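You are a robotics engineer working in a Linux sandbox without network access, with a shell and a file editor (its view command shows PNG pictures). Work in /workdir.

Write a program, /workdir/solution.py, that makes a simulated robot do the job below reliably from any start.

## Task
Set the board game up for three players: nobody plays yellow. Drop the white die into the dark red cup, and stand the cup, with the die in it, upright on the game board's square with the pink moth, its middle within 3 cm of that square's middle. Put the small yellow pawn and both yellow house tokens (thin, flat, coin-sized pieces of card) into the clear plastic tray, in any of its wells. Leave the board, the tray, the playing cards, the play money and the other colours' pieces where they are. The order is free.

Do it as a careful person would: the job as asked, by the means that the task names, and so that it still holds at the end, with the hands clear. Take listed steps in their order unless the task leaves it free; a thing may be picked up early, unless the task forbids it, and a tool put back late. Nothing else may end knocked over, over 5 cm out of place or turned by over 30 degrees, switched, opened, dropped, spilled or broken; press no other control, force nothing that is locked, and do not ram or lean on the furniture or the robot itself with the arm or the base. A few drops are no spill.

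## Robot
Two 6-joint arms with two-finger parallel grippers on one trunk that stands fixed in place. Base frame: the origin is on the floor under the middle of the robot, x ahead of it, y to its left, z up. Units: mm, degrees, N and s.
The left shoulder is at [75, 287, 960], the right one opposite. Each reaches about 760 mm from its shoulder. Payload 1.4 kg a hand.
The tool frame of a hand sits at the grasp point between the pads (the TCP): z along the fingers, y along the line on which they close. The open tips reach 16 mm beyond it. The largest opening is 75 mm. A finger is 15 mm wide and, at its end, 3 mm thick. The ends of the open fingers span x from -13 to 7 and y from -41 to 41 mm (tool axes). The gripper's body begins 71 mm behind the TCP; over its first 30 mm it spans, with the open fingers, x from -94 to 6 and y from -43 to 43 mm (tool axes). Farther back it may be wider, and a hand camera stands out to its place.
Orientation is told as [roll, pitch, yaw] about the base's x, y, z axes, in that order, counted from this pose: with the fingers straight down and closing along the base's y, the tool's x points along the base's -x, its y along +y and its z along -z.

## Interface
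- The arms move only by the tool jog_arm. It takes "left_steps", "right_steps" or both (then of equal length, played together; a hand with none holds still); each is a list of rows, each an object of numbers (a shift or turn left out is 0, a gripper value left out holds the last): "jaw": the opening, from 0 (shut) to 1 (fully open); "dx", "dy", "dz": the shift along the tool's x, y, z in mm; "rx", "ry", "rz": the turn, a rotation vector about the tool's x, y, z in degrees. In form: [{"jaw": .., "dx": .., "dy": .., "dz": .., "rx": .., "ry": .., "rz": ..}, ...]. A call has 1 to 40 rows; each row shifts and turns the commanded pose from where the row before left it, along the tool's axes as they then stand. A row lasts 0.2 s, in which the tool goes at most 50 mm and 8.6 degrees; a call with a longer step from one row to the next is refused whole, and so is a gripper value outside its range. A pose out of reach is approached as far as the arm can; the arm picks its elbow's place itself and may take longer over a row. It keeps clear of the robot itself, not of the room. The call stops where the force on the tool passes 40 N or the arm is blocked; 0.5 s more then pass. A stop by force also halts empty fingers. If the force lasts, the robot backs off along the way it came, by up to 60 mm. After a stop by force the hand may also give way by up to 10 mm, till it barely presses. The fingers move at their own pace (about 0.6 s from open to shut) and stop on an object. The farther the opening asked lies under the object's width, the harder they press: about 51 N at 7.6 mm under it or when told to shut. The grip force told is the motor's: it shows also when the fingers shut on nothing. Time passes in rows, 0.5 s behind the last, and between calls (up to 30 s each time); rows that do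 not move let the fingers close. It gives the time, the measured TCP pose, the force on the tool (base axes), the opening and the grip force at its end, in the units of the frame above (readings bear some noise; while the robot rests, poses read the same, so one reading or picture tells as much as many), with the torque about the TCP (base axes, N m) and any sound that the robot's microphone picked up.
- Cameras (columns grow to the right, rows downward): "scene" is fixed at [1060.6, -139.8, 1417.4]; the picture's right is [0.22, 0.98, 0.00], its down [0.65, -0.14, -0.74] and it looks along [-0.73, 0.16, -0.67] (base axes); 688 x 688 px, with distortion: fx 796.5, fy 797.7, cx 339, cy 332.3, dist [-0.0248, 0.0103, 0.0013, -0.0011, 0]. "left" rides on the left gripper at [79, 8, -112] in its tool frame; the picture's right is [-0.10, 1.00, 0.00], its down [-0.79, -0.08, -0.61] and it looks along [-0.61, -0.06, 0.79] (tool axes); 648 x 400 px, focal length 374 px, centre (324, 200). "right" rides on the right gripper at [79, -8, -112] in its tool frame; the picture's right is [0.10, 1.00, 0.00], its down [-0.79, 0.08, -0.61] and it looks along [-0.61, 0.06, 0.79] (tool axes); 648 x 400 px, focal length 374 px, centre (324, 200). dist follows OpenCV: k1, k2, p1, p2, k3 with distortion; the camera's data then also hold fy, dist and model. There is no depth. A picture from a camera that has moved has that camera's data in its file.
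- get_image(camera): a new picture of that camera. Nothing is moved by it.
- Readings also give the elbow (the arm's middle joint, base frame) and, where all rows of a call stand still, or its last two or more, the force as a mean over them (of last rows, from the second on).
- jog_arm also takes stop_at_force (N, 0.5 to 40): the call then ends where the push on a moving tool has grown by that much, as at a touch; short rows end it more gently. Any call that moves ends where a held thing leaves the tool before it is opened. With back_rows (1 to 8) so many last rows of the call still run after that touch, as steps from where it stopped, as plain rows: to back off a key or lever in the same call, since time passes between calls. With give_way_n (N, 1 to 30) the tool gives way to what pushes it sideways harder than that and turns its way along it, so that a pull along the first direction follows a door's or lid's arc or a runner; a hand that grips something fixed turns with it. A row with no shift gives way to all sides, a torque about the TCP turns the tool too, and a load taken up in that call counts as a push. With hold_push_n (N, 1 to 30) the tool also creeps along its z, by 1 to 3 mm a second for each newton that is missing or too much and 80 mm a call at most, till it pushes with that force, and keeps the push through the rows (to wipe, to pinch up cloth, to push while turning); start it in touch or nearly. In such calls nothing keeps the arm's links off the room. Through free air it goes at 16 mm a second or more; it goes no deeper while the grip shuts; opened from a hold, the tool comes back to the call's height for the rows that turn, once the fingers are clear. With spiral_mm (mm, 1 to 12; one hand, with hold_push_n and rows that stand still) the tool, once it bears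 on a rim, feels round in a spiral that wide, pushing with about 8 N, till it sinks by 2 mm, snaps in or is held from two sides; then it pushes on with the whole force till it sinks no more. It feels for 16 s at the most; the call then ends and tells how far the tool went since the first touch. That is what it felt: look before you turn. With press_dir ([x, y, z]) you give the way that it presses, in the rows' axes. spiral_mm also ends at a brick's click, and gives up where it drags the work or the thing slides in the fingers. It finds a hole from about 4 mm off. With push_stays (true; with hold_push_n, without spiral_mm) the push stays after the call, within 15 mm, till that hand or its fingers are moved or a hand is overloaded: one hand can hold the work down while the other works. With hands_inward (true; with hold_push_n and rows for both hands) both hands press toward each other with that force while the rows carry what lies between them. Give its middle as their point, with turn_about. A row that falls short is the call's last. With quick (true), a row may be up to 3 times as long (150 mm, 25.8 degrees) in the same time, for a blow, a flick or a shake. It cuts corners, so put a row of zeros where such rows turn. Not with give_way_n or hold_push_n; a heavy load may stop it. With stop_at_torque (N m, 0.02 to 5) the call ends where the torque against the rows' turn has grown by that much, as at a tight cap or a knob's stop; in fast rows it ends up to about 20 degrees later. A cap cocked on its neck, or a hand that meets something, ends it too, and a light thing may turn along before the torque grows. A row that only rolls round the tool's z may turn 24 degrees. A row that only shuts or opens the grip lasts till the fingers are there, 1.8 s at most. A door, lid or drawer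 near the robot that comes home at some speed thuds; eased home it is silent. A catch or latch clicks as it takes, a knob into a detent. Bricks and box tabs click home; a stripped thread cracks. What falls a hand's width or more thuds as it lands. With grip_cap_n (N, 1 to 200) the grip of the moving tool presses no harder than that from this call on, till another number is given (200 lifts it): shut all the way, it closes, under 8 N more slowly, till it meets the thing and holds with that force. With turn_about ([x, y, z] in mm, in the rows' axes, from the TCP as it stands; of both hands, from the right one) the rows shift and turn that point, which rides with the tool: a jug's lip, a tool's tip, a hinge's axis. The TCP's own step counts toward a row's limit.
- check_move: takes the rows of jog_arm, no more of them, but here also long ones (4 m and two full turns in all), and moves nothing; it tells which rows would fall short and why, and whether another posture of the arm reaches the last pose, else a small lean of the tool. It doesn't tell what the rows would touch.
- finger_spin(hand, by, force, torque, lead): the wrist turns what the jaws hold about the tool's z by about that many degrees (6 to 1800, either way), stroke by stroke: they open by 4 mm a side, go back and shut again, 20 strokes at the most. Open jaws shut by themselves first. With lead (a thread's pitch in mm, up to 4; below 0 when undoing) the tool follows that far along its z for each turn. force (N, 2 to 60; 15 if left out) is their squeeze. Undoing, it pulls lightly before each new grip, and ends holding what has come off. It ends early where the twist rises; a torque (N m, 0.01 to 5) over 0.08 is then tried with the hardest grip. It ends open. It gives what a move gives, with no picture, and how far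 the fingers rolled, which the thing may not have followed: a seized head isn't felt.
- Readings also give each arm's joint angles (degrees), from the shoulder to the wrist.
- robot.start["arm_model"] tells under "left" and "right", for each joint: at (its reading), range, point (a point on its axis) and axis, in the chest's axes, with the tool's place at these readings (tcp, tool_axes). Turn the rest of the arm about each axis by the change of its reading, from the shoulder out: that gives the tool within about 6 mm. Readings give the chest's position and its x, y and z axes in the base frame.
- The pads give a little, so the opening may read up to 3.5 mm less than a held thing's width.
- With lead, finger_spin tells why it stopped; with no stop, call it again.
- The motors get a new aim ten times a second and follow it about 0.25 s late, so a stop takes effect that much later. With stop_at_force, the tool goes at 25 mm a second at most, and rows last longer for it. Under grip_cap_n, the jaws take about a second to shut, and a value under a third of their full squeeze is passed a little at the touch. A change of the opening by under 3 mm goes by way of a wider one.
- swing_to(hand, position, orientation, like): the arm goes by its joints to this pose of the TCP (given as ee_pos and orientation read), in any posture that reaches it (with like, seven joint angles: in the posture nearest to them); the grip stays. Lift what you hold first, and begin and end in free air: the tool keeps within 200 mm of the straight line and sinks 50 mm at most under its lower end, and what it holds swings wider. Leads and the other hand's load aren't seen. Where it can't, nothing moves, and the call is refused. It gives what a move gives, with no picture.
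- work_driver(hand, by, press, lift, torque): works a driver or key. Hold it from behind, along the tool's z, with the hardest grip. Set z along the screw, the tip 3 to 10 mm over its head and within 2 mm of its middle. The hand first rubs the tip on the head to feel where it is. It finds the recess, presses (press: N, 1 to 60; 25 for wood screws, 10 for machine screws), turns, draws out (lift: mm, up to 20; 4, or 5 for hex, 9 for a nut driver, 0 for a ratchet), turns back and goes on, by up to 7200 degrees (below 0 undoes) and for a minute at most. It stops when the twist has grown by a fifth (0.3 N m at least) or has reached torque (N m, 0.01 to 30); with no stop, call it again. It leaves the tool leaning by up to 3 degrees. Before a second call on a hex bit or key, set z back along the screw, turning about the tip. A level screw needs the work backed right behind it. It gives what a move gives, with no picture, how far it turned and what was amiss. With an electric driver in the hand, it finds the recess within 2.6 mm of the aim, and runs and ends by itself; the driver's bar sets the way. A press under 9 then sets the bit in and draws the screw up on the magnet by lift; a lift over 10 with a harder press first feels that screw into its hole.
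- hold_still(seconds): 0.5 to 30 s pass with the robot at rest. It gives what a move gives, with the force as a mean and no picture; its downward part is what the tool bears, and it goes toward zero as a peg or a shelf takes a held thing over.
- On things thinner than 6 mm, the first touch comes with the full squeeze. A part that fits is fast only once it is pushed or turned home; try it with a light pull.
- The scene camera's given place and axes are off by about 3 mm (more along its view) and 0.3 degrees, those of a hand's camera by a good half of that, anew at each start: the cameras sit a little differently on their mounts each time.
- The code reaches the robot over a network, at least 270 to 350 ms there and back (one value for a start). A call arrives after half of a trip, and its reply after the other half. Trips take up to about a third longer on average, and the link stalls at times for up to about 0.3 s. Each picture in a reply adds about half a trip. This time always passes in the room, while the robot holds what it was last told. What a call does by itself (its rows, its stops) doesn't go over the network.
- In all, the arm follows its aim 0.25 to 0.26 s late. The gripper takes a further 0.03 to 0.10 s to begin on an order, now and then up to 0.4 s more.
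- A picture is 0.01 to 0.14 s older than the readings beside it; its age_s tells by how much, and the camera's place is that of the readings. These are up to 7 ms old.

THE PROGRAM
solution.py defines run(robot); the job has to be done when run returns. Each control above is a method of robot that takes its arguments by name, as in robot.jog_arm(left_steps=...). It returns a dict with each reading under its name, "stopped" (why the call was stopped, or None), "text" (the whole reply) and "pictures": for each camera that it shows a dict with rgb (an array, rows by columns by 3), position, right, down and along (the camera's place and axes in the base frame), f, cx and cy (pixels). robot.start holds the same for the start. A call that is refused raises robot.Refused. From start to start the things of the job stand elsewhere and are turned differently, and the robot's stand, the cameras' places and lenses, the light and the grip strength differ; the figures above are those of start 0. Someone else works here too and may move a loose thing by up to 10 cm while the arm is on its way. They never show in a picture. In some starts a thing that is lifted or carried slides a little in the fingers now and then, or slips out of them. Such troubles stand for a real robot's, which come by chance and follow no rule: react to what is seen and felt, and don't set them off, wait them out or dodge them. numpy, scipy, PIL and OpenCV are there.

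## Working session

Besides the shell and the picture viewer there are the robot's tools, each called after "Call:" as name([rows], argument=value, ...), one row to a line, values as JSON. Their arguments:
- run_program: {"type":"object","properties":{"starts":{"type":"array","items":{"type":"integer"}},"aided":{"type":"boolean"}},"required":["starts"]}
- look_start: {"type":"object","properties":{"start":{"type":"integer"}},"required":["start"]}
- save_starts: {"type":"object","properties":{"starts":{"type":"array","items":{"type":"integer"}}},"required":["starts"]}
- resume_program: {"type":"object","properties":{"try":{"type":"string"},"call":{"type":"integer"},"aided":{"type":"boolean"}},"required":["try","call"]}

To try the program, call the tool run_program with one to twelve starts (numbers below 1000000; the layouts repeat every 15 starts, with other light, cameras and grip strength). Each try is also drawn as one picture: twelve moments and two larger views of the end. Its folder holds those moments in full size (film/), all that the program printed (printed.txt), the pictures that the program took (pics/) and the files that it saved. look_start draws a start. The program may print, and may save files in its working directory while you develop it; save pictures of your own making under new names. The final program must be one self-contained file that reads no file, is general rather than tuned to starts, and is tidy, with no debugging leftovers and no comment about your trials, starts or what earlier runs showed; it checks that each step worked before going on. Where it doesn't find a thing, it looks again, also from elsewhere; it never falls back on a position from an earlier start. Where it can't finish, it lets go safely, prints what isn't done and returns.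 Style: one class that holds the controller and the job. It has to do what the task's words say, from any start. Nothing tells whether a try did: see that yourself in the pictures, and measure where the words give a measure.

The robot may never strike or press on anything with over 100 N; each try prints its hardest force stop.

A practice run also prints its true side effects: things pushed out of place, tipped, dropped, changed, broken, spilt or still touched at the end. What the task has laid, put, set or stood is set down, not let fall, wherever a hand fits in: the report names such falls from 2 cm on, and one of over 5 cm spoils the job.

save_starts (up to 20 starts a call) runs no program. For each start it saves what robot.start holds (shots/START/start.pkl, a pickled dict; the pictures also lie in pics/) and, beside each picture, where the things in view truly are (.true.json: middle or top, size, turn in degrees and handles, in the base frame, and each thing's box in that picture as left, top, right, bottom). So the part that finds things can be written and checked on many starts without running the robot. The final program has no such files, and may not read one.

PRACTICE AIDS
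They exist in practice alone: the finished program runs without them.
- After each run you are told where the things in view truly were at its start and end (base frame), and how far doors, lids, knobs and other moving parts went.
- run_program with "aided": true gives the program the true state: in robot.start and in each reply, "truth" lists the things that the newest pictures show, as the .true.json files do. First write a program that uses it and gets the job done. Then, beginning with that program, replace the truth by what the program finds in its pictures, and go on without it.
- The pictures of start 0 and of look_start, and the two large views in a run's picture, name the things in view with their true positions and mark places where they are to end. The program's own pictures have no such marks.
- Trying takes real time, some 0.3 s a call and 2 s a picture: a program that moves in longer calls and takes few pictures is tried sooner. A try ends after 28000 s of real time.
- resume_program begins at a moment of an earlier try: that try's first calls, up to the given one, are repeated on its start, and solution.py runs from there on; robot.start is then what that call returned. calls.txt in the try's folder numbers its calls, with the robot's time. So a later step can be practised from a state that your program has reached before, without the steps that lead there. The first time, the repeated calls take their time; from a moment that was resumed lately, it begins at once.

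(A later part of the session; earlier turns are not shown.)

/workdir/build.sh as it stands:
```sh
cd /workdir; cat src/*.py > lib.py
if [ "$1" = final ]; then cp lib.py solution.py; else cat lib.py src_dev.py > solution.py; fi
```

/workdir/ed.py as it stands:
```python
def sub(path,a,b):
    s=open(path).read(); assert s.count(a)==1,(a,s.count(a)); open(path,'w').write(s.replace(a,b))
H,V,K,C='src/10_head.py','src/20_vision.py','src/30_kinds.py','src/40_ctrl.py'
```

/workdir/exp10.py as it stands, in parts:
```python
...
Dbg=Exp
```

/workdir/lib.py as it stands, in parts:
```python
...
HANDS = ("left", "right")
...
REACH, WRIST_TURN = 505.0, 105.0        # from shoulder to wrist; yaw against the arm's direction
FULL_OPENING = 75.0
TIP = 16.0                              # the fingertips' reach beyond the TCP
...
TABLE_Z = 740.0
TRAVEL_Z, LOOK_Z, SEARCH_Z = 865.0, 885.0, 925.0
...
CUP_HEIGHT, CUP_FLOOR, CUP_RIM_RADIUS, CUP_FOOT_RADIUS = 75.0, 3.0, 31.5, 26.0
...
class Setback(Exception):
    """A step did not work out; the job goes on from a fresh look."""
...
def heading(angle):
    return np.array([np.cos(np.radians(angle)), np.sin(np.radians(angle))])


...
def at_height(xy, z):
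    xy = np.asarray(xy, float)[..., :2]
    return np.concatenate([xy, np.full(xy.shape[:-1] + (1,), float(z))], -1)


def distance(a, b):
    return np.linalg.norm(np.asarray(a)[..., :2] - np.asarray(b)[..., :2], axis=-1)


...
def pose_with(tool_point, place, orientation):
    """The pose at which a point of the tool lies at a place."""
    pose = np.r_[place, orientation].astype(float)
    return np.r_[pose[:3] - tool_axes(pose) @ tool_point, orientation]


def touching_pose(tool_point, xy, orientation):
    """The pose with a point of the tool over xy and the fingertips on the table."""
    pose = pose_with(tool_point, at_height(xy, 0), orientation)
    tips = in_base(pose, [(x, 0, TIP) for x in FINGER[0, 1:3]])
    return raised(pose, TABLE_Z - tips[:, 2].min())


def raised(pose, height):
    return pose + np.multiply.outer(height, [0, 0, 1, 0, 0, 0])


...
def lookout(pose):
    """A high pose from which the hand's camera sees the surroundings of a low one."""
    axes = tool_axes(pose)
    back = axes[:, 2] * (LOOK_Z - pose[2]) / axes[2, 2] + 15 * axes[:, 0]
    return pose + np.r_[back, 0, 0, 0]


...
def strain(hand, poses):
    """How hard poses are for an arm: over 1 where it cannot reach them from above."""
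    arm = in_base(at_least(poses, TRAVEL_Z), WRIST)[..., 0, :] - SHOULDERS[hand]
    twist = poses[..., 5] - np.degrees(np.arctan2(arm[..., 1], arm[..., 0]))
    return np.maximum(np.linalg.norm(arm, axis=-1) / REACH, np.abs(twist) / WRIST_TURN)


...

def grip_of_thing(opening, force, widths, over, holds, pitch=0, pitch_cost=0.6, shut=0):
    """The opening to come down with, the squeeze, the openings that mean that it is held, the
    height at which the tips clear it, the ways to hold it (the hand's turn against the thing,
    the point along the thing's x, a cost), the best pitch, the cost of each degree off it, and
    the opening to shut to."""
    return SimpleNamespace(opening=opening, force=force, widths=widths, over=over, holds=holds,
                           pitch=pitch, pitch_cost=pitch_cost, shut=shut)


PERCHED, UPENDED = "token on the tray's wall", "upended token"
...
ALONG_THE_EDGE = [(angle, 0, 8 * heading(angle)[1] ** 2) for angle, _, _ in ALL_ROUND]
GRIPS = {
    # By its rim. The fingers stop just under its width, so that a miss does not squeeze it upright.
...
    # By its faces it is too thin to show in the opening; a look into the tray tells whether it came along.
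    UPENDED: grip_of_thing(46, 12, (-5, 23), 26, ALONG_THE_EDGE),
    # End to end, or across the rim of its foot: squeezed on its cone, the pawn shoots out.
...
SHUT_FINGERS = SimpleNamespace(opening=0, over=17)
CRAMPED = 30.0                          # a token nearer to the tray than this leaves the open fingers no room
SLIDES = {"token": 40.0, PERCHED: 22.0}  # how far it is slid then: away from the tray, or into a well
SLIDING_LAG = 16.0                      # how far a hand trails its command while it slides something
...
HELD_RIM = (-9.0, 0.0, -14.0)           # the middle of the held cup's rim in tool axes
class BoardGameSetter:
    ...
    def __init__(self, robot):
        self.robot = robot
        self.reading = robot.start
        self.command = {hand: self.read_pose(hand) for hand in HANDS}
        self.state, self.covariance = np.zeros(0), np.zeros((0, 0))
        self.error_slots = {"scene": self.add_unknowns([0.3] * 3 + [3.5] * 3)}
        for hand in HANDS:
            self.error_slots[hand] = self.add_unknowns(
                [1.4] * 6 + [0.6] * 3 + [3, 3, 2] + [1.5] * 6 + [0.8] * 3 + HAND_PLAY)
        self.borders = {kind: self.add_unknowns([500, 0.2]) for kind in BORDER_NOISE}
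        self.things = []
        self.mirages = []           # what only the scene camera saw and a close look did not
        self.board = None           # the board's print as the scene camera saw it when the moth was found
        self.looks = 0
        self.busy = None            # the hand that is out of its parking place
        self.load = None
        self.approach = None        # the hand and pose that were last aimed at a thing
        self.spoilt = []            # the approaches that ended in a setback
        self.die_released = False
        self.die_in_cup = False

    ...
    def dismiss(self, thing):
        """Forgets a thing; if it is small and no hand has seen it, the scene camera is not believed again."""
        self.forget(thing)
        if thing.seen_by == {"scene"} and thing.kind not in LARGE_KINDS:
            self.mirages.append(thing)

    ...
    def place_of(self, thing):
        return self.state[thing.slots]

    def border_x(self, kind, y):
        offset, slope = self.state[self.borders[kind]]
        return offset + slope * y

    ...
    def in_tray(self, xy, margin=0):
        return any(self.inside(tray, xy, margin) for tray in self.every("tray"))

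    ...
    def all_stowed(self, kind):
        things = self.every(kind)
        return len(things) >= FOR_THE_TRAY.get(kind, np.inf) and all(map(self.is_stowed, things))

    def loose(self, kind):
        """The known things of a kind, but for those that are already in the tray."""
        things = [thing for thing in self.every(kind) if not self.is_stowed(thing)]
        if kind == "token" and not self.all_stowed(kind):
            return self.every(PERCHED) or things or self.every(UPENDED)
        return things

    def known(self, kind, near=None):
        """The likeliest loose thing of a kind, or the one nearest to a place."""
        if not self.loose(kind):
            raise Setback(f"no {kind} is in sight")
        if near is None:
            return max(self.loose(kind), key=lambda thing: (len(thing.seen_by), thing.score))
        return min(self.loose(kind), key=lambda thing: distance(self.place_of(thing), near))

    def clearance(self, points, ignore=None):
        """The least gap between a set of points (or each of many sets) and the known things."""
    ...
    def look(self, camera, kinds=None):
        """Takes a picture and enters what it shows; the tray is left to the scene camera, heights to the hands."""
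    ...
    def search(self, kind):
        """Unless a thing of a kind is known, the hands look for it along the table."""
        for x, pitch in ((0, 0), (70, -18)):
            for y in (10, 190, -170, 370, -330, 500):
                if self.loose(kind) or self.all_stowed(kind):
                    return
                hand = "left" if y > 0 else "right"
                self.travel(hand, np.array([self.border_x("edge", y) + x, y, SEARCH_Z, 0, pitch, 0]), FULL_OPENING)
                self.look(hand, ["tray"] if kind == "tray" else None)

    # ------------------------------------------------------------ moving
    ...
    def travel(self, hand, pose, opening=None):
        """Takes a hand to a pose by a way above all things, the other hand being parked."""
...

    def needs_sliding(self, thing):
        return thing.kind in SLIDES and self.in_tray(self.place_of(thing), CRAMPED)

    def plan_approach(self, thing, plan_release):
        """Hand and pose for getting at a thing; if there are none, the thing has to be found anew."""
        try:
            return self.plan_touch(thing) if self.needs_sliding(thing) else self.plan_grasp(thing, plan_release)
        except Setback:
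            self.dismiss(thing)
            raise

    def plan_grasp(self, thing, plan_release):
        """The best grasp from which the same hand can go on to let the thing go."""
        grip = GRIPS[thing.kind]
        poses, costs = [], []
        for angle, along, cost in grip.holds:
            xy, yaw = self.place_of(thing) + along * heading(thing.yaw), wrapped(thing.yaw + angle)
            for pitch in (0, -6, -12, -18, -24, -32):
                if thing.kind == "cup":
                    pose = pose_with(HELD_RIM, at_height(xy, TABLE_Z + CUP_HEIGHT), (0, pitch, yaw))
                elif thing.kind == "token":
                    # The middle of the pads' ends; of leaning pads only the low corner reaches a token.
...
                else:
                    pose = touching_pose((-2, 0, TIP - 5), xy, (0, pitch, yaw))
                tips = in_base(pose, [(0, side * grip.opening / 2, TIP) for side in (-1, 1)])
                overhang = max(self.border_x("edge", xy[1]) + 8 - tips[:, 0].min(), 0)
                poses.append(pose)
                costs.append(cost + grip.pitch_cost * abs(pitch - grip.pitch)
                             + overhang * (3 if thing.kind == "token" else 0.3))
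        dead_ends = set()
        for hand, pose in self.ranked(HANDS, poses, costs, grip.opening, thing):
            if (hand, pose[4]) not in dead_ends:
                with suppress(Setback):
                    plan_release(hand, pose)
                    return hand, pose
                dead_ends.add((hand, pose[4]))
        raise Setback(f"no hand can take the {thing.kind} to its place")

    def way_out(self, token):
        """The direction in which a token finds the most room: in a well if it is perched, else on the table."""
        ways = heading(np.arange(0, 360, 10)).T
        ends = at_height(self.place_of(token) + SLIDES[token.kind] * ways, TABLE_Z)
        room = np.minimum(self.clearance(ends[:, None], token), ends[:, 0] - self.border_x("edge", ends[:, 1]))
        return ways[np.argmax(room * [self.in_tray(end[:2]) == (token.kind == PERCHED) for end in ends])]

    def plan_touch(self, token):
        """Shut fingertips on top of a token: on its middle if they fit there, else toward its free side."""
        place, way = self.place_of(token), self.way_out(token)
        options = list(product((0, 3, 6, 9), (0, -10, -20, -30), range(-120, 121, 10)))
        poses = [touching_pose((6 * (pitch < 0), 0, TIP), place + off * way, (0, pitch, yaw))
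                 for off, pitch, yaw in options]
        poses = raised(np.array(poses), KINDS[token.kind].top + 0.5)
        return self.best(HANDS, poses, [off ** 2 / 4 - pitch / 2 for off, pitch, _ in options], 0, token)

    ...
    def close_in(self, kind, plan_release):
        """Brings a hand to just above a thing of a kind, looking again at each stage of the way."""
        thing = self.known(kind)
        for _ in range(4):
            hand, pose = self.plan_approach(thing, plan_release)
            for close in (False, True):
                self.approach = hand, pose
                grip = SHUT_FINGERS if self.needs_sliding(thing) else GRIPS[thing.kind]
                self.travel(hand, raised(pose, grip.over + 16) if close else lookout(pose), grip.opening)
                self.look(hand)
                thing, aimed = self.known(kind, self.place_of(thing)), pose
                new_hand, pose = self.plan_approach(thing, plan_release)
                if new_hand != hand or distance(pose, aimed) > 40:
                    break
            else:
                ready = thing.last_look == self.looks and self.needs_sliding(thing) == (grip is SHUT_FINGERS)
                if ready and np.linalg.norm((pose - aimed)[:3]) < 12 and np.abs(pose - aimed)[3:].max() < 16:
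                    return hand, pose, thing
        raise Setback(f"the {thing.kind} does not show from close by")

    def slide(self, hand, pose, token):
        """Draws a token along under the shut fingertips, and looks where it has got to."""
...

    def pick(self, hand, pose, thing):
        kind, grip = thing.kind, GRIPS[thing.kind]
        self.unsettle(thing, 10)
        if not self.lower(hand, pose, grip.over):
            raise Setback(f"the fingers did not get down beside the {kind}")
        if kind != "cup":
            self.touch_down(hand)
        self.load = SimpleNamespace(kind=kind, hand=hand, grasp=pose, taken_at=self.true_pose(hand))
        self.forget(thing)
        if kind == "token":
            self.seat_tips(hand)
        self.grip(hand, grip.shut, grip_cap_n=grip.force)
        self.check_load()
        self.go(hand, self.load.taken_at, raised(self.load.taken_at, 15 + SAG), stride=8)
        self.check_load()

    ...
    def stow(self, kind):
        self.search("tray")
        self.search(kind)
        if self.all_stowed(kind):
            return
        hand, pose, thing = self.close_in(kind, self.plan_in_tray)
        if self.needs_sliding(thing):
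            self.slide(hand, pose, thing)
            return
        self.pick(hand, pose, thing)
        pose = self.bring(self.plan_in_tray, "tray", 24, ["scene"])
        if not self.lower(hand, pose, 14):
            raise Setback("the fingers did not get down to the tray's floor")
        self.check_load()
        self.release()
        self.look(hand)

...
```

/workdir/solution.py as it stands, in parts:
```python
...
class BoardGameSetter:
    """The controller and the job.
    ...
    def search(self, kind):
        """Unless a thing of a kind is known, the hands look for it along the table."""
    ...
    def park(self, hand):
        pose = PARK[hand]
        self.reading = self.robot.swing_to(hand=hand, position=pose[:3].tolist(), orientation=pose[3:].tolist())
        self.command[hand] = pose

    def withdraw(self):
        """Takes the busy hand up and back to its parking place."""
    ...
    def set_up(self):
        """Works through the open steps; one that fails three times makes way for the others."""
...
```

```bash
cd /workdir; cp -r src old/src_039; python - <<'E'
from ed import *
sub(K,'''def grip_of_thing(opening, force, widths, over, holds, pitch=0, pitch_cost=0.6, shut=0):
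    """The opening to come down with, the squeeze, the openings that mean that it is held, the
    height at which the tips clear it, the ways to hold it (the hand's turn against the thing,
    the point along the thing's x, a cost), the best pitch, the cost of each degree off it, and
    the opening to shut to."""
    return SimpleNamespace(opening=opening, force=force, widths=widths, over=over, holds=holds,
                           pitch=pitch, pitch_cost=pitch_cost, shut=shut)
''','''def grip_of_thing(opening, force, widths, over, holds, pitch=0, pitches=(0, -6, -12, -18, -24, -32), shut=0):
    """The opening to come down with, the squeeze, the openings that mean that it is held, the
    height at which the tips clear it, the ways to hold it (the hand's turn against the thing,
    the point along the thing's x, a cost), the best pitch, the possible ones, and the opening
    to shut to."""
    return SimpleNamespace(opening=opening, force=force, widths=widths, over=over, holds=holds,
                           pitch=pitch, pitches=pitches, shut=shut)
''')
sub(K,'''    # By its rim. The fingers stop just under its width, so that a miss does not squeeze it upright.
    "token": grip_of_thing(38, 18, (18.3, 23), 13, ALONG_THE_EDGE, pitch_cost=2, shut=17),''','''    # By its rim, with the pads' ends flat on the table. They stop just under its width, so as not to flip it.
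    "token": grip_of_thing(38, 18, (18.3, 23), 13, ALONG_THE_EDGE, pitches=[0], shut=17),''')
sub(K,'''SLIDES = {"token": 40.0, PERCHED: 22.0}  # how far it is slid then: away from the tray, or into a well''','''SLIDES = {"token": 40.0, PERCHED: 22.0}  # how far a token is slid: to where it can be gripped, or into a well''')
sub(C,'''    def needs_sliding(self, thing):
        return thing.kind in SLIDES and self.in_tray(self.place_of(thing), CRAMPED)

    def plan_approach(self, thing, plan_release):
        """Hand and pose for getting at a thing; if there are none, the thing has to be found anew."""
        try:
            return self.plan_touch(thing) if self.needs_sliding(thing) else self.plan_grasp(thing, plan_release)
        except Setback:
            self.dismiss(thing)
            raise
''','''    def plan_approach(self, thing, plan_release):
        """Hand, pose and grip for taking a thing or else sliding it; if there are none, it has to be found anew."""
        slides = thing.kind in SLIDES
        with suppress(Setback):
            if not (slides and self.in_tray(self.place_of(thing), CRAMPED)):
                return (*self.plan_grasp(thing, plan_release), GRIPS[thing.kind])
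        with suppress(Setback):
            if slides:
                return (*self.plan_touch(thing), SHUT_FINGERS)
        self.dismiss(thing)
        raise Setback(f"no hand can take the {thing.kind} to its place")
''')
sub(C,'''            for pitch in (0, -6, -12, -18, -24, -32):
                if thing.kind == "cup":
                    pose = pose_with(HELD_RIM, at_height(xy, TABLE_Z + CUP_HEIGHT), (0, pitch, yaw))
                elif thing.kind == "token":
                    # The middle of the pads' ends; of leaning pads only the low corner reaches a token.
                    pose = touching_pose((min(-2 - pitch / 2, 3), 0, TIP), xy, (0, pitch, yaw))
                else:''','''            for pitch in grip.pitches:
                if thing.kind == "cup":
                    pose = pose_with(HELD_RIM, at_height(xy, TABLE_Z + CUP_HEIGHT), (0, pitch, yaw))
                else:''')
sub(C,'''                costs.append(cost + grip.pitch_cost * abs(pitch - grip.pitch)
                             + overhang * (3 if thing.kind == "token" else 0.3))''','''                costs.append(cost + 0.6 * abs(pitch - grip.pitch) + overhang * (3 if thing.kind == "token" else 0.3))''')
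sub(C,'''        raise Setback(f"no hand can take the {thing.kind} to its place")

    def way_out(self, token):
        """The direction in which a token finds the most room: in a well if it is perched, else on the table."""
        ways = heading(np.arange(0, 360, 10)).T
        ends = at_height(self.place_of(token) + SLIDES[token.kind] * ways, TABLE_Z)
        room = np.minimum(self.clearance(ends[:, None], token), ends[:, 0] - self.border_x("edge", ends[:, 1]))
        return ways[np.argmax(room * [self.in_tray(end[:2]) == (token.kind == PERCHED) for end in ends])]
''','''        raise Setback(f"the {thing.kind} cannot be gripped")

    def way_out(self, token):
        """The direction in which a token finds the most room: in a well if it is perched, else well in reach."""
        ways = heading(np.arange(0, 360, 10)).T
        ends = at_height(self.place_of(token) + SLIDES[token.kind] * ways, TABLE_Z)
        room = self.clearance(ends[:, None], token)
        usable = (room > 5) & [self.in_tray(end[:2]) == (token.kind == PERCHED) for end in ends]
        if token.kind != PERCHED:
            effort = np.min([strain(hand, np.pad(ends, ((0, 0), (0, 3)))) for hand in HANDS], 0)
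            room = np.min([room, ends[:, 0] - self.border_x("edge", ends[:, 1]), CRAMPED + REACH * (1 - effort)], 0)
        return ways[np.lexsort((room, usable))[-1]]
''')
sub(C,'''        poses = [touching_pose((6 * (pitch < 0), 0, TIP), place + off * way, (0, pitch, yaw))
                 for off, pitch, yaw in options]''','''        poses = [touching_pose((0, 0, TIP), place + off * way, (0, pitch, yaw)) for off, pitch, yaw in options]''')
sub(C,'''            hand, pose = self.plan_approach(thing, plan_release)
            for close in (False, True):
                self.approach = hand, pose
                grip = SHUT_FINGERS if self.needs_sliding(thing) else GRIPS[thing.kind]
                self.travel(hand, raised(pose, grip.over + 16) if close else lookout(pose), grip.opening)
                self.look(hand)
                thing, aimed = self.known(kind, self.place_of(thing)), pose
                new_hand, pose = self.plan_approach(thing, plan_release)
                if new_hand != hand or distance(pose, aimed) > 40:
                    break
            else:
                ready = thing.last_look == self.looks and self.needs_sliding(thing) == (grip is SHUT_FINGERS)
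                if ready and np.linalg.norm((pose - aimed)[:3]) < 12 and np.abs(pose - aimed)[3:].max() < 16:
                    return hand, pose, thing
''','''            hand, pose, grip = self.plan_approach(thing, plan_release)
            for close in (False, True):
                self.approach = hand, pose
                self.travel(hand, raised(pose, grip.over + 16) if close else lookout(pose), grip.opening)
                self.look(hand)
                thing, aimed = self.known(kind, self.place_of(thing)), pose
                new_hand, pose, new_grip = self.plan_approach(thing, plan_release)
                if new_hand != hand or new_grip is not grip or distance(pose, aimed) > 40:
                    break
            else:
                near = np.linalg.norm((pose - aimed)[:3]) < 12 and np.abs(pose - aimed)[3:].max() < 16
                if near and thing.last_look == self.looks:
                    return hand, pose, thing, grip
''')
sub(C,'''    def pick(self, hand, pose, thing):
        kind, grip = thing.kind, GRIPS[thing.kind]
        self.unsettle''','''    def pick(self, hand, pose, thing, grip):
        kind = thing.kind
        self.unsettle''')
sub(C,'''        hand, pose, thing = self.close_in(kind, self.plan_in_tray)
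        if self.needs_sliding(thing):
            self.slide(hand, pose, thing)
            return
        self.pick(hand, pose, thing)''','''        hand, pose, thing, grip = self.close_in(kind, self.plan_in_tray)
        if grip is SHUT_FINGERS:
            self.slide(hand, pose, thing)
            return
        self.pick(hand, pose, thing, grip)''')
sub(C,'''        """Unless a thing of a kind is known, the hands look for it along the table."""
        for x, pitch in ((0, 0), (70, -18)):
            for y in (10, 190, -170, 370, -330, 500):
                if self.loose(kind) or self.all_stowed(kind):
                    return
                hand = "left" if y > 0 else "right"
                self.travel(hand, np.array([self.border_x("edge", y) + x, y, SEARCH_Z, 0, pitch, 0]), FULL_OPENING)
                self.look(hand, ["tray"] if kind == "tray" else None)
''','''        """Unless a thing of a kind is known, the hands look for it along the table, a little elsewhere each time."""
        shift = 40 * self.vain_searches[kind]
        for (x, pitch), y in product(((0, 0), (70, -18)), np.array([10, 190, -170, 370, -330, 500]) - shift):
            if self.loose(kind) or self.all_stowed(kind) or self.vain_searches[kind] >= 4:
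                return
            hand = "left" if y > 0 else "right"
            self.travel(hand, np.array([self.border_x("edge", y) + x, y, SEARCH_Z, 0, pitch, 0]), FULL_OPENING)
            self.look(hand, ["tray"] if kind == "tray" else None)
        self.vain_searches[kind] += 1
''')
sub(C,'''        self.looks = 0
''','''        self.looks = 0
        self.vain_searches = Counter()
''')
E
sh build.sh; cat data.py | head -40; awk 'length>120' lib.py
```

```text
# all pictures with truth: (name, view, truth list, moth place, camera)
import glob,os,pickle,numpy as np
from lg import *
from tr import truth
NAMES=dict(token='yellow house token',pawn='yellow pawn',die='die',cup='dice cup',moth='pink moth square',tray='clear game tray')
def P(t): return np.array(t.get('centre',t.get('top')))
def tl(l): return l['truth']['things'] if isinstance(l['truth'],dict) else l['truth']
def items(src):
    if src.isdigit():
        s=pickle.load(open(f'shots/{src}/start.pkl','rb')); v=make_view(s['pictures']['scene']); T=truth(int(src))
        m=P([t for t in T if t['name']==NAMES['moth']][0]); v.stripe_x=m[0]+84.5
        yield f'{src}',v,T,m,'scene',WORK_AREA
    else:
        L=load(src); m=P([t for t in tl(L[0]) if t['name']==NAMES['moth']][0])
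        for i,l in enumerate(L[:34]):
            v=view_of(l); v.stripe_x=m[0]+84.5
            yield f"{src.replace('_start','/')}#{i+1}{l['cam'][0]}",v,tl(l),m,l['cam'],WORK_AREA if l['cam']=='scene' else around(v.place+v.axes[:,2]*130,220)
RUNS=[os.path.basename(os.path.dirname(f)) for p in ('009','011','016') for f in sorted(glob.glob(f'runs/{p}*/log.pkl'))]
SHOTS=sorted(os.listdir('shots'),key=int)
def pmap(f,srcs):
    from multiprocessing import Pool
    cv2.setNumThreads(1)
    return [x for r in Pool(2).map(f,srcs,1) for x in r]
```

```bash
cd /workdir; cat exp10.py | head -50; cat > exp13.py <<'E'

def _shove(s):
    rng=np.random.default_rng(int(abs(np.sum(s.robot.start['left_ee_pos']))*100))
    for hand in HANDS: s.park(hand)
    s.look('scene'); s.search('tray')
    starts=sorted((s.place_of(t).copy() for t in s.loose('token')),key=lambda p:-p[1])
    for n,at in enumerate(starts):
        G=np.array([(x,y) for x in range(400,630,10) for y in range(0,500,10)],float)
        t=s.known('token',at)
        ok=[g for g in G if not s.in_tray(g,8) and s.clearance(at_height(np.linspace(at,g,12),740)[:,None],t).min()>12 and g[0]>s.border_x('edge',g[1])+30
            and (g[0]>545 if n==0 else s.in_tray(g,34)) and distance(g,at)<230]
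        if not ok: print('no target'); continue
        g=ok[rng.integers(len(ok))]; print('Setback? shove',at,g)
        s.way_out=lambda t:(g-s.place_of(t))/distance(g,s.place_of(t))
        try:
            h,pose=s.plan_touch(t); s.travel(h,lookout(pose),0); s.look(h); t=s.known('token',at)
            while distance(g,s.place_of(t))>12:
                d=min(distance(g,s.place_of(t)),70); SLIDES['token']=d; nxt=s.place_of(t)+d*s.way_out(t)
                h,pose=s.plan_touch(t); s.travel(h,raised(pose,33),0); s.look(h); t=s.known('token',s.place_of(t)); h,pose=s.plan_touch(t)
                s.slide(h,pose,t); t=s.known('token',nxt)
                if distance(s.place_of(t),nxt)>25: print('Setback? shove lost'); break
        except Setback as e: print('Setback? shove',e)
        del s.way_out; SLIDES['token']=40.0
    s.withdraw(); s.things=[]; print('==== job')
    s.die_in_cup=True; s.cup_is_on_moth=lambda:True; FOR=s.all_stowed
    s.all_stowed=lambda k:k=='pawn' or FOR(k)
    BoardGameSetter.set_up(s)
Dbg.set_up=_shove
E
sh build.sh; cat exp13.py >> solution.py
```

```text
class Exp(Dbg):
    k=0
    def open_steps(s):
        return {k:v for k,v in BoardGameSetter.open_steps(s).items() if 'token' in k}
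    def release(s):
        s.k+=1; super().release()
    def plan_in_tray(s,hand,g):
        if s.k>=2: return super().plan_in_tray(hand,g)
        tray=s.known('tray'); R=plane_turn(tray.yaw); c=s.place_of(tray)
        walls=[(x,y) for x in (-88,88) for y in (-90,20,70)]+[(x,y) for y in (-126,126) for x in (-50,50)]
        div=[(x,-30) for x in (-55,55)]+[(0,-90)] if int(s.robot.start['left_ee_pos'][0])%2 else [(-87,-30),(87,-30),(0,-125)]
        spots=c+np.array(walls if s.k==0 else div)@R.T
        xy=min(spots,key=lambda p:p[0]+0.3*abs(p[1]-170))
        ps=[raised(touching_pose((-4,0,TIP),xy,(0,p,0)),TRAY_HEIGHT+3) for p in (0,-6,-12,-20)]
        if not hasattr(s,'said') or s.said!=s.k: s.said=s.k; print('  perch at',xy,(xy-c)@R)
        return s.best([hand],ps,[0,3,6,10],30)[1]
Dbg=Exp
```

Call:
run_program(starts=[8,12,6,1], aided=true)

```text
start 8: the program ran to its end; ended at 207 s after 89 calls; force stops 0; side effects: none; picture: runs/040_start8/film.png
truly, at the start (base frame, mm): die middle [398.0, 15.0, 746.0], turned 83.0 degrees; dice cup middle [417.0, -80.0, 778.0], turned 65.0 degrees; pink moth square top [545.0, -169.0, 741.0], turned -90.0 degrees; yellow pawn middle [425.0, 103.0, 745.0], turned -90.0 degrees; clear game tray middle [619.0, 164.0, 753.0], turned -19.0 degrees; yellow house token middle [426.0, 334.0, 740.0], turned -93.0 degrees; yellow house token middle [503.0, 399.0, 740.0], turned 13.0 degrees; yellow-backed golden moth card middle [450.0, -197.0, 744.0]; yellow-backed purple crab card middle [443.0, -199.0, 740.0]; yellow-backed silver whale card middle [453.0, -197.0, 746.0]; yellow-backed night moth card middle [449.0, -197.0, 743.0]; yellow-backed sand crab card middle [447.0, -199.0, 742.0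]; yellow-backed red crane card middle [452.0, -198.0, 745.0]; yellow-backed turtle card middle [445.0, -201.0, 741.0]; yellow-backed speckled hen card middle [451.0, -200.0, 744.0]; yellow-backed starfish card middle [456.0, -203.0, 742.0]
truly, at the end (base frame, mm): die middle [398.0, 15.0, 746.0], turned 83.0 degrees; dice cup middle [417.0, -80.0, 778.0], turned 65.0 degrees; pink moth square top [545.0, -169.0, 741.0], turned -90.0 degrees; yellow pawn middle [425.0, 103.0, 745.0], turned -90.0 degrees; clear game tray middle [619.0, 164.0, 753.0], turned -19.0 degrees; yellow house token middle [562.0, 107.0, 744.0], turned -105.0 degrees; yellow house token middle [590.0, 203.0, 744.0], turned -104.0 degrees; blue-backed golden carp card middle [454.0, -302.0, 746.0]; blue-backed squid card middle [450.0, -307.0, 741.0]; blue-backed pink moth card middle [449.0, -297.0, 740.0]; blue-backed blue whale card middle [452.0, -293.0, 741.0]; blue-backed golden pheasant card middle [457.0, -303.0, 745.0]; blue-backed green carp card middle [457.0, -298.0, 745.0]; blue-backed brown snail card middle [457.0, -306.0, 744.0]; blue-backed green snail card middle [455.0, -292.0, 742.0]; blue-backed grey heron card middle [457.0, -294.0, 744.0]
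truly, parts that move: game box lid turns from 0 (shut) to 150 (open) degrees: -0 at the start, -0 to -0 on the way, -0 at the end
Setback? shove [502.4 402.2] [600. 430.]
Setback? shove a move ended early: left hand out of reach, approached as far as the arm can
Setback? shove [424.8 337. ] [480. 130.]
Setback? shove a move ended early: left hand out of reach, approached as far as the arm can
The game is set up for three players.

start 12: the program ran to its end; ended at 324 s after 142 calls; force stops 0; side effects: none; picture: runs/040_start12/film.png
truly, at the start (base frame, mm): die middle [447.0, -50.0, 746.0], turned -154.0 degrees; dice cup middle [433.0, -162.0, 778.0], turned 83.0 degrees; pink moth square top [545.0, -219.0, 741.0], turned -90.0 degrees; yellow pawn middle [425.0, 53.0, 745.0], turned -90.0 degrees; clear game tray middle [570.0, 60.0, 753.0], turned 0.0 degrees; yellow house token middle [388.0, 150.0, 740.0], turned 129.0 degrees; yellow house token middle [390.0, 294.0, 740.0], turned -71.0 degrees; yellow-backed golden moth card middle [450.0, -247.0, 744.0]; yellow-backed silver whale card middle [453.0, -247.0, 746.0]; yellow-backed night moth card middle [449.0, -247.0, 743.0]; yellow-backed white egret card middle [453.0, -247.0, 745.0]; yellow-backed sand crab card middle [447.0, -249.0, 742.0]; yellow-backed purple crab card middle [443.0, -249.0, 740.0]; yellow-backed red crane card middle [452.0, -248.0, 745.0]; yellow-backed turtle card middle [445.0, -251.0, 741.0]; yellow-backed speckled hen card middle [451.0, -250.0, 744.0]
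truly, at the end (base frame, mm): die middle [447.0, -50.0, 746.0], turned -154.0 degrees; dice cup middle [433.0, -162.0, 778.0], turned 83.0 degrees; pink moth square top [545.0, -219.0, 741.0], turned -90.0 degrees; yellow pawn middle [425.0, 53.0, 745.0], turned -90.0 degrees; clear game tray middle [570.0, 60.0, 753.0], turned 0.0 degrees; yellow house token middle [543.0, 86.0, 744.0], turned 138.0 degrees; yellow house token middle [531.0, 136.0, 744.0], turned -13.0 degrees; blue-backed golden carp card middle [454.0, -352.0, 746.0]; blue-backed blue whale card middle [452.0, -343.0, 741.0]; blue-backed squid card middle [450.0, -357.0, 741.0]; yellow-backed purple crab card middle [443.0, -249.0, 740.0]; yellow-backed turtle card middle [445.0, -251.0, 741.0]; blue-backed green snail card middle [455.0, -342.0, 742.0]; blue-backed golden pheasant card middle [457.0, -353.0, 745.0]; blue-backed green carp card middle [457.0, -348.0, 745.0]; blue-backed yellow fish card middle [453.0, -359.0, 742.0]
truly, parts that move: game box lid turns from 0 (shut) to 150 (open) degrees: -0 at the start, -0 to -0 on the way, -0 at the end
Setback? shove [377.4 287.8] [560. 390.]
Setback? shove [375.6 143.8] [450. 180.]
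The game is set up for three players.

start 6: the program ran to its end; ended at 346 s after 150 calls; force stops 0; side effects: yellow house token was let fall 3 cm into its place; picture: runs/040_start6/film.png
truly, at the start (base frame, mm): die middle [408.0, 30.0, 746.0], turned 131.0 degrees; dice cup middle [416.0, -109.0, 778.0], turned 149.0 degrees; pink moth square top [545.0, -169.0, 741.0], turned -90.0 degrees; yellow pawn middle [425.0, 103.0, 745.0], turned -90.0 degrees; clear game tray middle [576.0, 232.0, 753.0], turned -1.0 degrees; yellow house token middle [393.0, 76.0, 740.0], turned 171.0 degrees; yellow house token middle [447.0, 354.0, 740.0], turned 124.0 degrees; yellow-backed purple crab card middle [443.0, -199.0, 740.0]; yellow-backed golden moth card middle [450.0, -197.0, 744.0]; yellow-backed sand crab card middle [447.0, -199.0, 742.0]; yellow-backed night moth card middle [449.0, -197.0, 743.0]; yellow-backed silver whale card middle [453.0, -197.0, 746.0]; yellow-backed turtle card middle [445.0, -201.0, 741.0]; yellow-backed white egret card middle [453.0, -197.0, 745.0]; yellow-backed red crane card middle [452.0, -198.0, 745.0]; yellow-backed speckled hen card middle [451.0, -200.0, 744.0]
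truly, at the end (base frame, mm): die middle [408.0, 30.0, 746.0], turned 131.0 degrees; dice cup middle [416.0, -109.0, 778.0], turned 149.0 degrees; pink moth square top [545.0, -169.0, 741.0], turned -90.0 degrees; yellow pawn middle [425.0, 103.0, 745.0], turned -90.0 degrees; clear game tray middle [576.0, 232.0, 753.0], turned -1.0 degrees; yellow house token middle [523.0, 257.0, 744.0], turned 165.0 degrees; yellow house token middle [538.0, 301.0, 744.0], turned 91.0 degrees; blue-backed golden carp card middle [454.0, -302.0, 746.0]; blue-backed squid card middle [450.0, -307.0, 741.0]; blue-backed pink moth card middle [449.0, -297.0, 740.0]; blue-backed golden pheasant card middle [457.0, -303.0, 745.0]; blue-backed blue whale card middle [452.0, -293.0, 741.0]; blue-backed green carp card middle [457.0, -298.0, 745.0]; blue-backed green snail card middle [455.0, -292.0, 742.0]; blue-backed grey heron card middle [457.0, -294.0, 744.0]; yellow-backed turtle card middle [445.0, -201.0, 741.0]
truly, parts that move: game box lid turns from 0 (shut) to 150 (open) degrees: -0 at the start, -0 to -0 on the way, -0 at the end
Setback? shove [448.8 351. ] [550. 470.]
Setback? shove [394.   75.2] [490.  80.]
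Setback? shove a move ended early: left hand out of reach, approached as far as the arm can
STOP stopped in row 13 (left hand): the held thing left the tool; the commanded pose is now the measured one
Setback: a move ended early: stopped in row 13 (left hand): the held thing left the tool; the commanded pose is now the measured one.
The game is set up for three players.

start 1: the program ran to its end; ended at 226 s after 101 calls; force stops 0; side effects: none; picture: runs/040_start1/film.png
truly, at the start (base frame, mm): die middle [457.0, 16.0, 746.0], turned 163.0 degrees; dice cup middle [468.0, -107.0, 778.0], turned 98.0 degrees; pink moth square top [545.0, -219.0, 741.0], turned -90.0 degrees; yellow pawn middle [425.0, 53.0, 745.0], turned -90.0 degrees; clear game tray middle [612.0, 191.0, 753.0], turned 126.0 degrees; yellow house token middle [407.0, 153.0, 740.0], turned 81.0 degrees; yellow house token middle [412.0, 309.0, 740.0], turned 82.0 degrees; yellow-backed silver whale card middle [453.0, -247.0, 746.0]; yellow-backed golden moth card middle [450.0, -247.0, 744.0]; yellow-backed white egret card middle [453.0, -247.0, 745.0]; yellow-backed night moth card middle [449.0, -247.0, 743.0]; yellow-backed sand crab card middle [447.0, -249.0, 742.0]; yellow-backed red crane card middle [452.0, -248.0, 745.0]; yellow-backed purple crab card middle [443.0, -249.0, 740.0]; yellow-backed turtle card middle [445.0, -251.0, 741.0]; yellow-backed speckled hen card middle [451.0, -250.0, 744.0]
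truly, at the end (base frame, mm): die middle [457.0, 16.0, 746.0], turned 163.0 degrees; dice cup middle [468.0, -107.0, 778.0], turned 98.0 degrees; pink moth square top [545.0, -219.0, 741.0], turned -90.0 degrees; yellow pawn middle [425.0, 53.0, 745.0], turned -90.0 degrees; clear game tray middle [612.0, 191.0, 753.0], turned 126.0 degrees; yellow house token middle [561.0, 138.0, 744.0], turned 75.0 degrees; yellow house token middle [535.0, 180.0, 744.0], turned 74.0 degrees; blue-backed golden carp card middle [454.0, -352.0, 746.0]; blue-backed blue whale card middle [452.0, -343.0, 741.0]; blue-backed squid card middle [450.0, -357.0, 741.0]; blue-backed golden pheasant card middle [457.0, -353.0, 745.0]; blue-backed green snail card middle [455.0, -342.0, 742.0]; yellow-backed purple crab card middle [443.0, -249.0, 740.0]; yellow-backed turtle card middle [445.0, -251.0, 741.0]; blue-backed yellow fish card middle [453.0, -359.0, 742.0]; blue-backed green carp card middle [457.0, -348.0, 745.0]
Setback? shove [416.6 297.6] [550. 310.]
Setback? shove [413. 142.] [440. 210.]
Setback? shove lost
The game is set up for three players.
```

```bash
cd /workdir; for s in 8 12 6 1; do echo "#### $s"; python - <<E
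import re
for l in open('runs/040_start$s/dev.txt'):
    l=re.sub(r' +',' ',l.strip())
    if l.startswith(('==','Setb','The','Not','STOP')): print(l[:110])
    elif l.startswith('lower'): print('  ',l.split(' lag')[0][:90])
    elif l.startswith('grip'): print('  ',l[:30])
    elif 'token[' in l: print('     ',' '.join(re.findall(r'token\[[^\]]*\]',l)))
E
done | awk '!(/^      /&&$0==p){print} {p=$0}' | head -190
```

```text
#### 8
      token[502. 402.] token[425. 337.]
Setback? shove [502.4 402.2] [600. 430.]
      token[503. 401.] token[425. 336.]
      token[504. 400.] token[426. 335.]
== slide token [503.5 400. ] [1. 0.3]
   lower left [503.5 400. 757.5 0. 0. -80. ] miss [ 2.1 -0.9 2.6 0.2 -0. 0. ]
Setback? shove a move ended early: left hand out of reach, approached as far as the arm can
Setback? shove [424.8 337. ] [480. 130.]
Setback? shove a move ended early: left hand out of reach, approached as far as the arm can
==== job
      token[574. 420.] token[426. 335.]
== pick token
      token[574. 420.]
      token[573. 420.]
== slide token [573.4 419.5] [-1. -0.2]
   lower left [565.5 418.1 758.4 0. -30. 10. ] miss [ 2.2 0.5 2.1 0. -0.5 0. ]
      token[534. 412.]
      token[425. 335.] token[535. 412.]
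== pick token
      token[425. 335.] token[534. 411.]
   lower left [535.5 409.7 756. 0. 0. 120. ] miss [-0.5 -0.6 -1.6 0.2 -0.1 0.1]
   grip left 37.8 -> 19.4 slide [
   lower left [581.2 202. 768.1 0. -30. 0. ] miss [-0.3 -0.7 -1.1 0.3 -0.3 -0.3]
   grip left 19.4 -> 29.4 slide [
      token[591. 203.]
      token[426. 334.] token[591. 203.]
== pick token
      token[426. 334.]
   lower left [424.4 333.8 756. 0. 0. 0. ] miss [-1.5 0. 0.1 0.1 0.4 -0.1]
   grip left 38.5 -> 19.5 slide [
   lower left [548. 107.8 768.1 0. -30. 0. ] miss [ 2.7 -1.2 2.3 -0.1 -0.3 -0. ]
   grip left 19.5 -> 29.2 slide [
      token[591. 202.] token[564. 107.]
      token[591. 203.] token[563. 107.] token[ 375. -258.]
The game is set up for three players.
#### 12
      token[376. 144.] token[377. 288.]
Setback? shove [377.4 287.8] [560. 390.]
      token[386. 147.] token[388. 290.]
      token[387. 148.] token[389. 291.]
== slide token [389. 291.3] [0.9 0.5]
   lower left [389. 291.3 757.5 0. 0. 0. ] miss [ 0.2 -0.3 1.4 0.2 0.1 -0. ]
      token[450. 327.]
== slide token [450.1 326.8] [0.9 0.5]
   lower left [450.1 326.8 757.5 0. 0. -10. ] miss [-1.3 0.3 -0.6 0.3 0.1 0.2]
      token[516. 363.]
      token[517. 360.]
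== slide token [516.6 360.5] [0.8 0.6]
   lower left [516.6 360.5 757.5 0. 0. -90. ] miss [ 3. -0.6 2.2 0.3 0. -0.3]
      token[570. 391.]
Setback? shove [375.6 143.8] [450. 180.]
      token[387. 143.]
      token[387. 141.]
== slide token [387.1 141.2] [0.9 0.5]
   lower left [387.1 141.2 757.5 0. 0. -90. ] miss [-1.6 0.6 0.6 -0.2 0.3 0.1]
      token[453. 176.]
==== job
      token[570. 390.] token[453. 180.]
== pick token
      token[570. 390.]
      token[570. 389.]
== slide token [570.3 388.9] [-1. -0.2]
   lower left [562.4 390.3 758.4 0. -30. -10. ] miss [ 0.7 -0.7 1.3 -0.1 -0. -0.2]
      token[533. 382.]
      token[453. 180.] token[532. 381.]
== pick token
      token[531. 381.]
      token[531. 380.]
   lower left [531.4 382.1 756. 0. 0. -90. ] miss [-0.4 -0.4 0.3 0. 0. 0.1]
   grip left 38.2 -> 19.4 slide [
   lower left [525.8 131.8 767.1 0. -20. -30. ] miss [-1.3 0.5 -2.2 0.1 -0.2 0.2]
   grip left 19.3 -> 29.5 slide [
      token[531. 126.]
      token[453. 179.] token[531. 128.]
== pick token
      token[454. 179.] token[530. 128.]
      token[454. 180.] token[531. 129.]
== slide token [454. 179.7] [-0.5 0.9]
   lower left [454. 179.7 757.5 0. 0. 70. ] miss [-0.2 0.4 -0.9 0.2 -0. 0.1]
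      token[530. 129.] token[440. 212.]
      token[530. 128.] token[440. 211.]
== pick token
      token[530. 128.] token[440. 212.]
      token[531. 128.] token[441. 212.]
   lower left [438.9 212.7 756. 0. 0. -30. ] miss [ 0.2 -0. 0.2 0. -0.1 0.2]
   grip left 38.0 -> 19.3 slide [
   lower left [533.5 82.8 768.1 0. -30. -30. ] miss [-0.5 0.2 -1.6 0.3 -0.1 -0.1]
   grip left 19.3 -> 29.4 slide [
      token[531. 127.] token[543. 78.]
      token[531. 128.] token[543. 79.]
The game is set up for three players.
#### 6
      token[394. 75.] token[449. 351.]
Setback? shove [448.8 351. ] [550. 470.]
      token[445. 351.]
      token[445. 354.]
== slide token [445.2 353.7] [0.7 0.7]
   lower left [445.2 353.7 757.5 0. 0. 60. ] miss [ 3.1 1.4 1.6 -0.5 -0.5 -0.4]
      token[492. 400.]
      token[492. 399.]
== slide token [492.4 399. ] [0.6 0.8]
   lower left [492.4 399. 757.5 0. 0. 110. ] miss [-0.9 -0.7 2.4 0.1 -0. 0.1]
      token[547. 451.]
== slide token [546.9 451.2] [0.2 1. ]
   lower left [540.8 446. 758.4 0. -30. 40. ] miss [-1.8 -2.3 0.6 0.5 0.4 -0.5]
      token[563. 480.]
      token[563. 481.]
== slide token [562.7 481.3] [-0.7 -0.7]
   lower left [555.1 478.5 758.4 0. -30. 20. ] miss [ 0.2 0.2 -0.8 0.2 -0.1 -0.2]
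      token[554. 474.]
Setback? shove [394. 75.2] [490. 80.]
      token[392. 76.]
      token[393. 76.]
== slide token [393.3 75.5] [1. 0.]
   lower left [393.3 75.5 757.5 0. 0. -10. ] miss [-2.6 2.1 -1.4 0.3 0.7 -0. ]
      token[465. 74.]
Setback? shove a move ended early: left hand out of reach, approached as far as the arm can
==== job
      token[465. 74.] token[550. 452.]
== pick token
      token[465. 72.]
      token[466. 71.]
== slide token [465.7 71.1] [-0.5 -0.9]
   lower left [ 465.7 71.1 757.5 0. 0. -120. ] miss [ 0.5 0.4 1.2 -0.3 0.1 -0.1]
      token[448. 32.]
      token[552. 450.] token[448. 32.]
== pick token
      token[447. 33.]
      token[447. 34.]
   lower left [444.7 33.5 756. 0. 0. 15. ] miss [-1.9 1.3 0.1 0.5 0.3 0.2]
   grip left 38.1 -> 19.5 slide [
STOP stopped in row 13 (left hand): the held thing left the tool; the commanded pose is now the measured one
Setback: a move ended early: stopped in row 13 (left hand): the held thing left the tool; the commanded pose i
   grip left 16.6 -> 26.7 slide [
      token[525. 260.]
      token[551. 454.] token[525. 257.]
== pick token
      token[525. 257.] token[554. 470.]
      token[554. 470.]
== slide token [554.3 469.5] [-0.9 -0.3]
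   lower left [546.4 468.1 758.4 0. -30. 10. ] miss [ 0.4 -0.2 1.8 0.3 -0.2 -0.1]
      token[525. 458.]
      token[524. 256.] token[522. 456.]
== pick token
      token[521. 455.]
      token[520. 454.]
   lower left [521.3 452.6 756. 0. 0. 120. ] miss [-0.7 -0.4 1.1 0.2 0.3 -0.2]
   grip left 38.0 -> 20.2 slide [
   lower left [535.6 295.2 763.5 0. 0. 90. ] miss [ 0.9 0.2 -0.4 -0.2 -0.1 -0.1]
   grip left 20.2 -> 29.9 slide [
      token[523. 255.] token[537. 299.]
      token[523. 254.] token[537. 298.]
The game is set up for three players.
#### 1
      token[413. 142.] token[417. 298.]
Setback? shove [416.6 297.6] [550. 310.]
      token[408. 150.] token[413. 306.]
      token[409. 151.] token[413. 306.]
== slide token [413.3 306.4] [1. 0.]
   lower left [413.3 306.4 757.5 0. 0. 0. ] miss [-1.6 1.1 -0.4 -0. 0.3 -0.2]
      token[471. 307.]
      token[408. 151.] token[472. 307.]
== slide token [471.7 306.7] [1. 0.]
   lower left [471.7 306.7 757.5 0. 0. -60. ] miss [-1.5 -2.3 -0.6 -0.5 0.4 -0.5]
      token[407. 150.] token[553. 308.]
Setback? shove [413. 142.] [440. 210.]
      token[375. 162.]
== slide token [375.2 161.8] [0.8 0.6]
   lower left [375.2 161.8 757.5 0. 0. -60. ] miss [-0.1 -0.3 1.1 0.1 -0.4 0.1]
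Setback? shove lost
==== job
      token[553. 310.] token[407. 150.]
== pick token
      token[553. 309.]
      token[553. 310.]
   lower left [553.7 307.7 756. 0. 0. 105. ] miss [ 0.5 -1.2 -0.4 -0.1 -0. 0.1]
   grip left 38.0 -> 19.5 slide [
   lower left [534.1 166.8 763.5 0. 0. 90. ] miss [ 0.4 -0.7 0.3 -0.3 -0.3 -0.2]
   grip left 19.5 -> 29.6 slide [
      token[407. 146.] token[535. 173.]
      token[407. 147.] token[535. 174.]
== pick token
      token[407. 145.] token[535. 172.]
      token[408. 145.]
   lower left [405.7 144.3 756. 0. 0. 15. ] miss [-3.6 1.2 -1.2 0.6 0.7 0.1]
   grip left 38.7 -> 19.4 slide [
   lower left [549.6 130.4 768.1 0. -30. 0. ] miss [ 0.1 1.7 0.8 0.2 -0.3 -0.2]
   grip left 19.4 -> 29.3 slide [
      token[547. 176.] token[575. 132.]
```

```bash
cd /workdir; grep -n -A12 "shove \[413" runs/040_start1/dev.txt | cut -c1-250; tail -3 runs/040_start8/dev.txt | cut -c1-400;  grep -n -B8 "out of reach" runs/040_start6/dev.txt runs/040_start8/dev.txt | cut -c1-200
```

```text
20:Setback? shove [413. 142.] [440. 210.]
21-[7 left t=69.9] [403. 163. 882.  -1.   2. -60.]
22-     token[375. 162.] s1.03 e[-31.8   8.8] | pawn[392.  70.]89 s0.82 e[-33.2  16.8]   unseen: ['cup', 'moth', 'tray', 'pawn', 'die', 'token'] 2.2s
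23-[8 left t=76.0] [380. 159. 794.   1.  -0. -60.]
24-        unseen: ['cup', 'moth', 'tray', 'pawn', 'die', 'token', 'token', 'pawn'] 2.3s
25-== slide token [375.2 161.8] [0.8 0.6]
26-  lower left [375.2 161.8 757.5   0.    0.  -60. ] miss [-0.1 -0.3  1.1  0.1 -0.4  0.1] lag [ 2.2 -1.8  2.4  0.3 -0.5 -0.1] True
27-  touch [ 0.6 -0.9 -3.1  0.1 -0.1  0. ] lag 14.3
28-[9 left t=93.9] [398. 195. 818. -10.   0. -59.]
29-        unseen: ['cup', 'moth', 'tray', 'pawn', 'die', 'token', 'pawn'] 2.0s
30-Setback? shove lost
31-==== job
32-[10 scene t=105.3] 
[18 scene t=205.9] 
     cup[416. -82.] s0.94 e[-0.7 -1.8] | moth[ 545. -168.] s1.00 e[-0.1  0.6] | tray[621. 163.]341 s0.79 e[ 1.6 -0.8] | pawn[425. 102.]89 s0.83 e[-0.  -0.9] | die[398.  14.]80 s0.86 e[-0.4 -1.3] | token[591. 203.] s1.14 e[ 0.7 -0.1] | token[563. 107.] s1.11 e[1.2 0. ] | upended token[ 375. -258.]0 s1.00 e[-187. -365.]   unseen: [] 5.7s
The game is set up for three players.
runs/040_start6/dev.txt-36-     cup[ 416. -109.] s0.91 e[-0.4 -0. ] | token[392.  76.] s1.03 e[-0.6 -0.2] | pawn[425. 103.]90 s0.87 e[-0.4 -0.3] | die[407.  30.]40 s0.90 e[-0.6 -0.5]   unseen: ['moth'
runs/040_start6/dev.txt-37-[12 left t=120.9] [397.  70. 795.  -0.  -1. -10.]
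runs/040_start6/dev.txt-38-     token[393.  76.] s1.31 e[ 0.3 -0.5] | pawn[425. 103.]91 s0.88 e[ 0.4 -0.4] | die[408.  30.]40 s0.92 e[ 0.4 -0.4]   unseen: ['cup', 'moth', 'tray', 'token'] 2.4s
runs/040_start6/dev.txt-39-== slide token [393.3  75.5] [1. 0.]
runs/040_start6/dev.txt-40-  lower left [393.3  75.5 757.5   0.    0.  -10. ] miss [-2.6  2.1 -1.4  0.3  0.7 -0. ] lag [-1.  -1.3  2.9  0.3 -0.1 -0. ] True
runs/040_start6/dev.txt-41-  touch [ 0.6  0.3 -0.7  0.   0.1 -0.1] lag 12.2
runs/040_start6/dev.txt-42-[13 left t=137.6] [475.  77. 820.  -0.   2. -10.]
runs/040_start6/dev.txt-43-     token[465.  74.] s1.19 e[ 0.3 -0.8]   unseen: ['cup', 'moth', 'tray', 'pawn', 'die', 'token'] 2.5s
runs/040_start6/dev.txt:44:Setback? shove a move ended early: left hand out of reach, approached as far as the arm can
--
runs/040_start8/dev.txt-3-Setback? shove [502.4 402.2] [600. 430.]
runs/040_start8/dev.txt-4-[2 left t=16.0] [499. 415. 887.   0.   0. -80.]
runs/040_start8/dev.txt-5-     token[503. 401.] s1.19 e[-0.2  2.1] | token[425. 336.] s1.04 e[-0.7  1.8]   unseen: ['cup', 'moth', 'tray', 'pawn', 'die'] 2.8s
runs/040_start8/dev.txt-6-[3 left t=22.6] [504. 403. 796.   0.   0. -80.]
runs/040_start8/dev.txt-7-     token[504. 400.] s1.43 e[0.5 1. ] | token[426. 335.] s1.21 e[0.1 1.1]   unseen: ['cup', 'moth', 'tray', 'pawn', 'die'] 2.3s
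runs/040_start8/dev.txt-8-== slide token [503.5 400. ] [1.  0.3]
runs/040_start8/dev.txt-9-  lower left [503.5 400.  757.5   0.    0.  -80. ] miss [ 2.1 -0.9  2.6  0.2 -0.   0. ] lag [ 1.  -0.   4.4  0.1 -0.3  0.1] True
runs/040_start8/dev.txt-10-  touch [ 1.7  0.2 -6.2  0.2  0.1 -0.1] lag 13.2
runs/040_start8/dev.txt:11:Setback? shove a move ended early: left hand out of reach, approached as far as the arm can
runs/040_start8/dev.txt-12-Setback? shove [424.8 337. ] [480. 130.]
runs/040_start8/dev.txt:13:Setback? shove a move ended early: left hand out of reach, approached as far as the arm can
```

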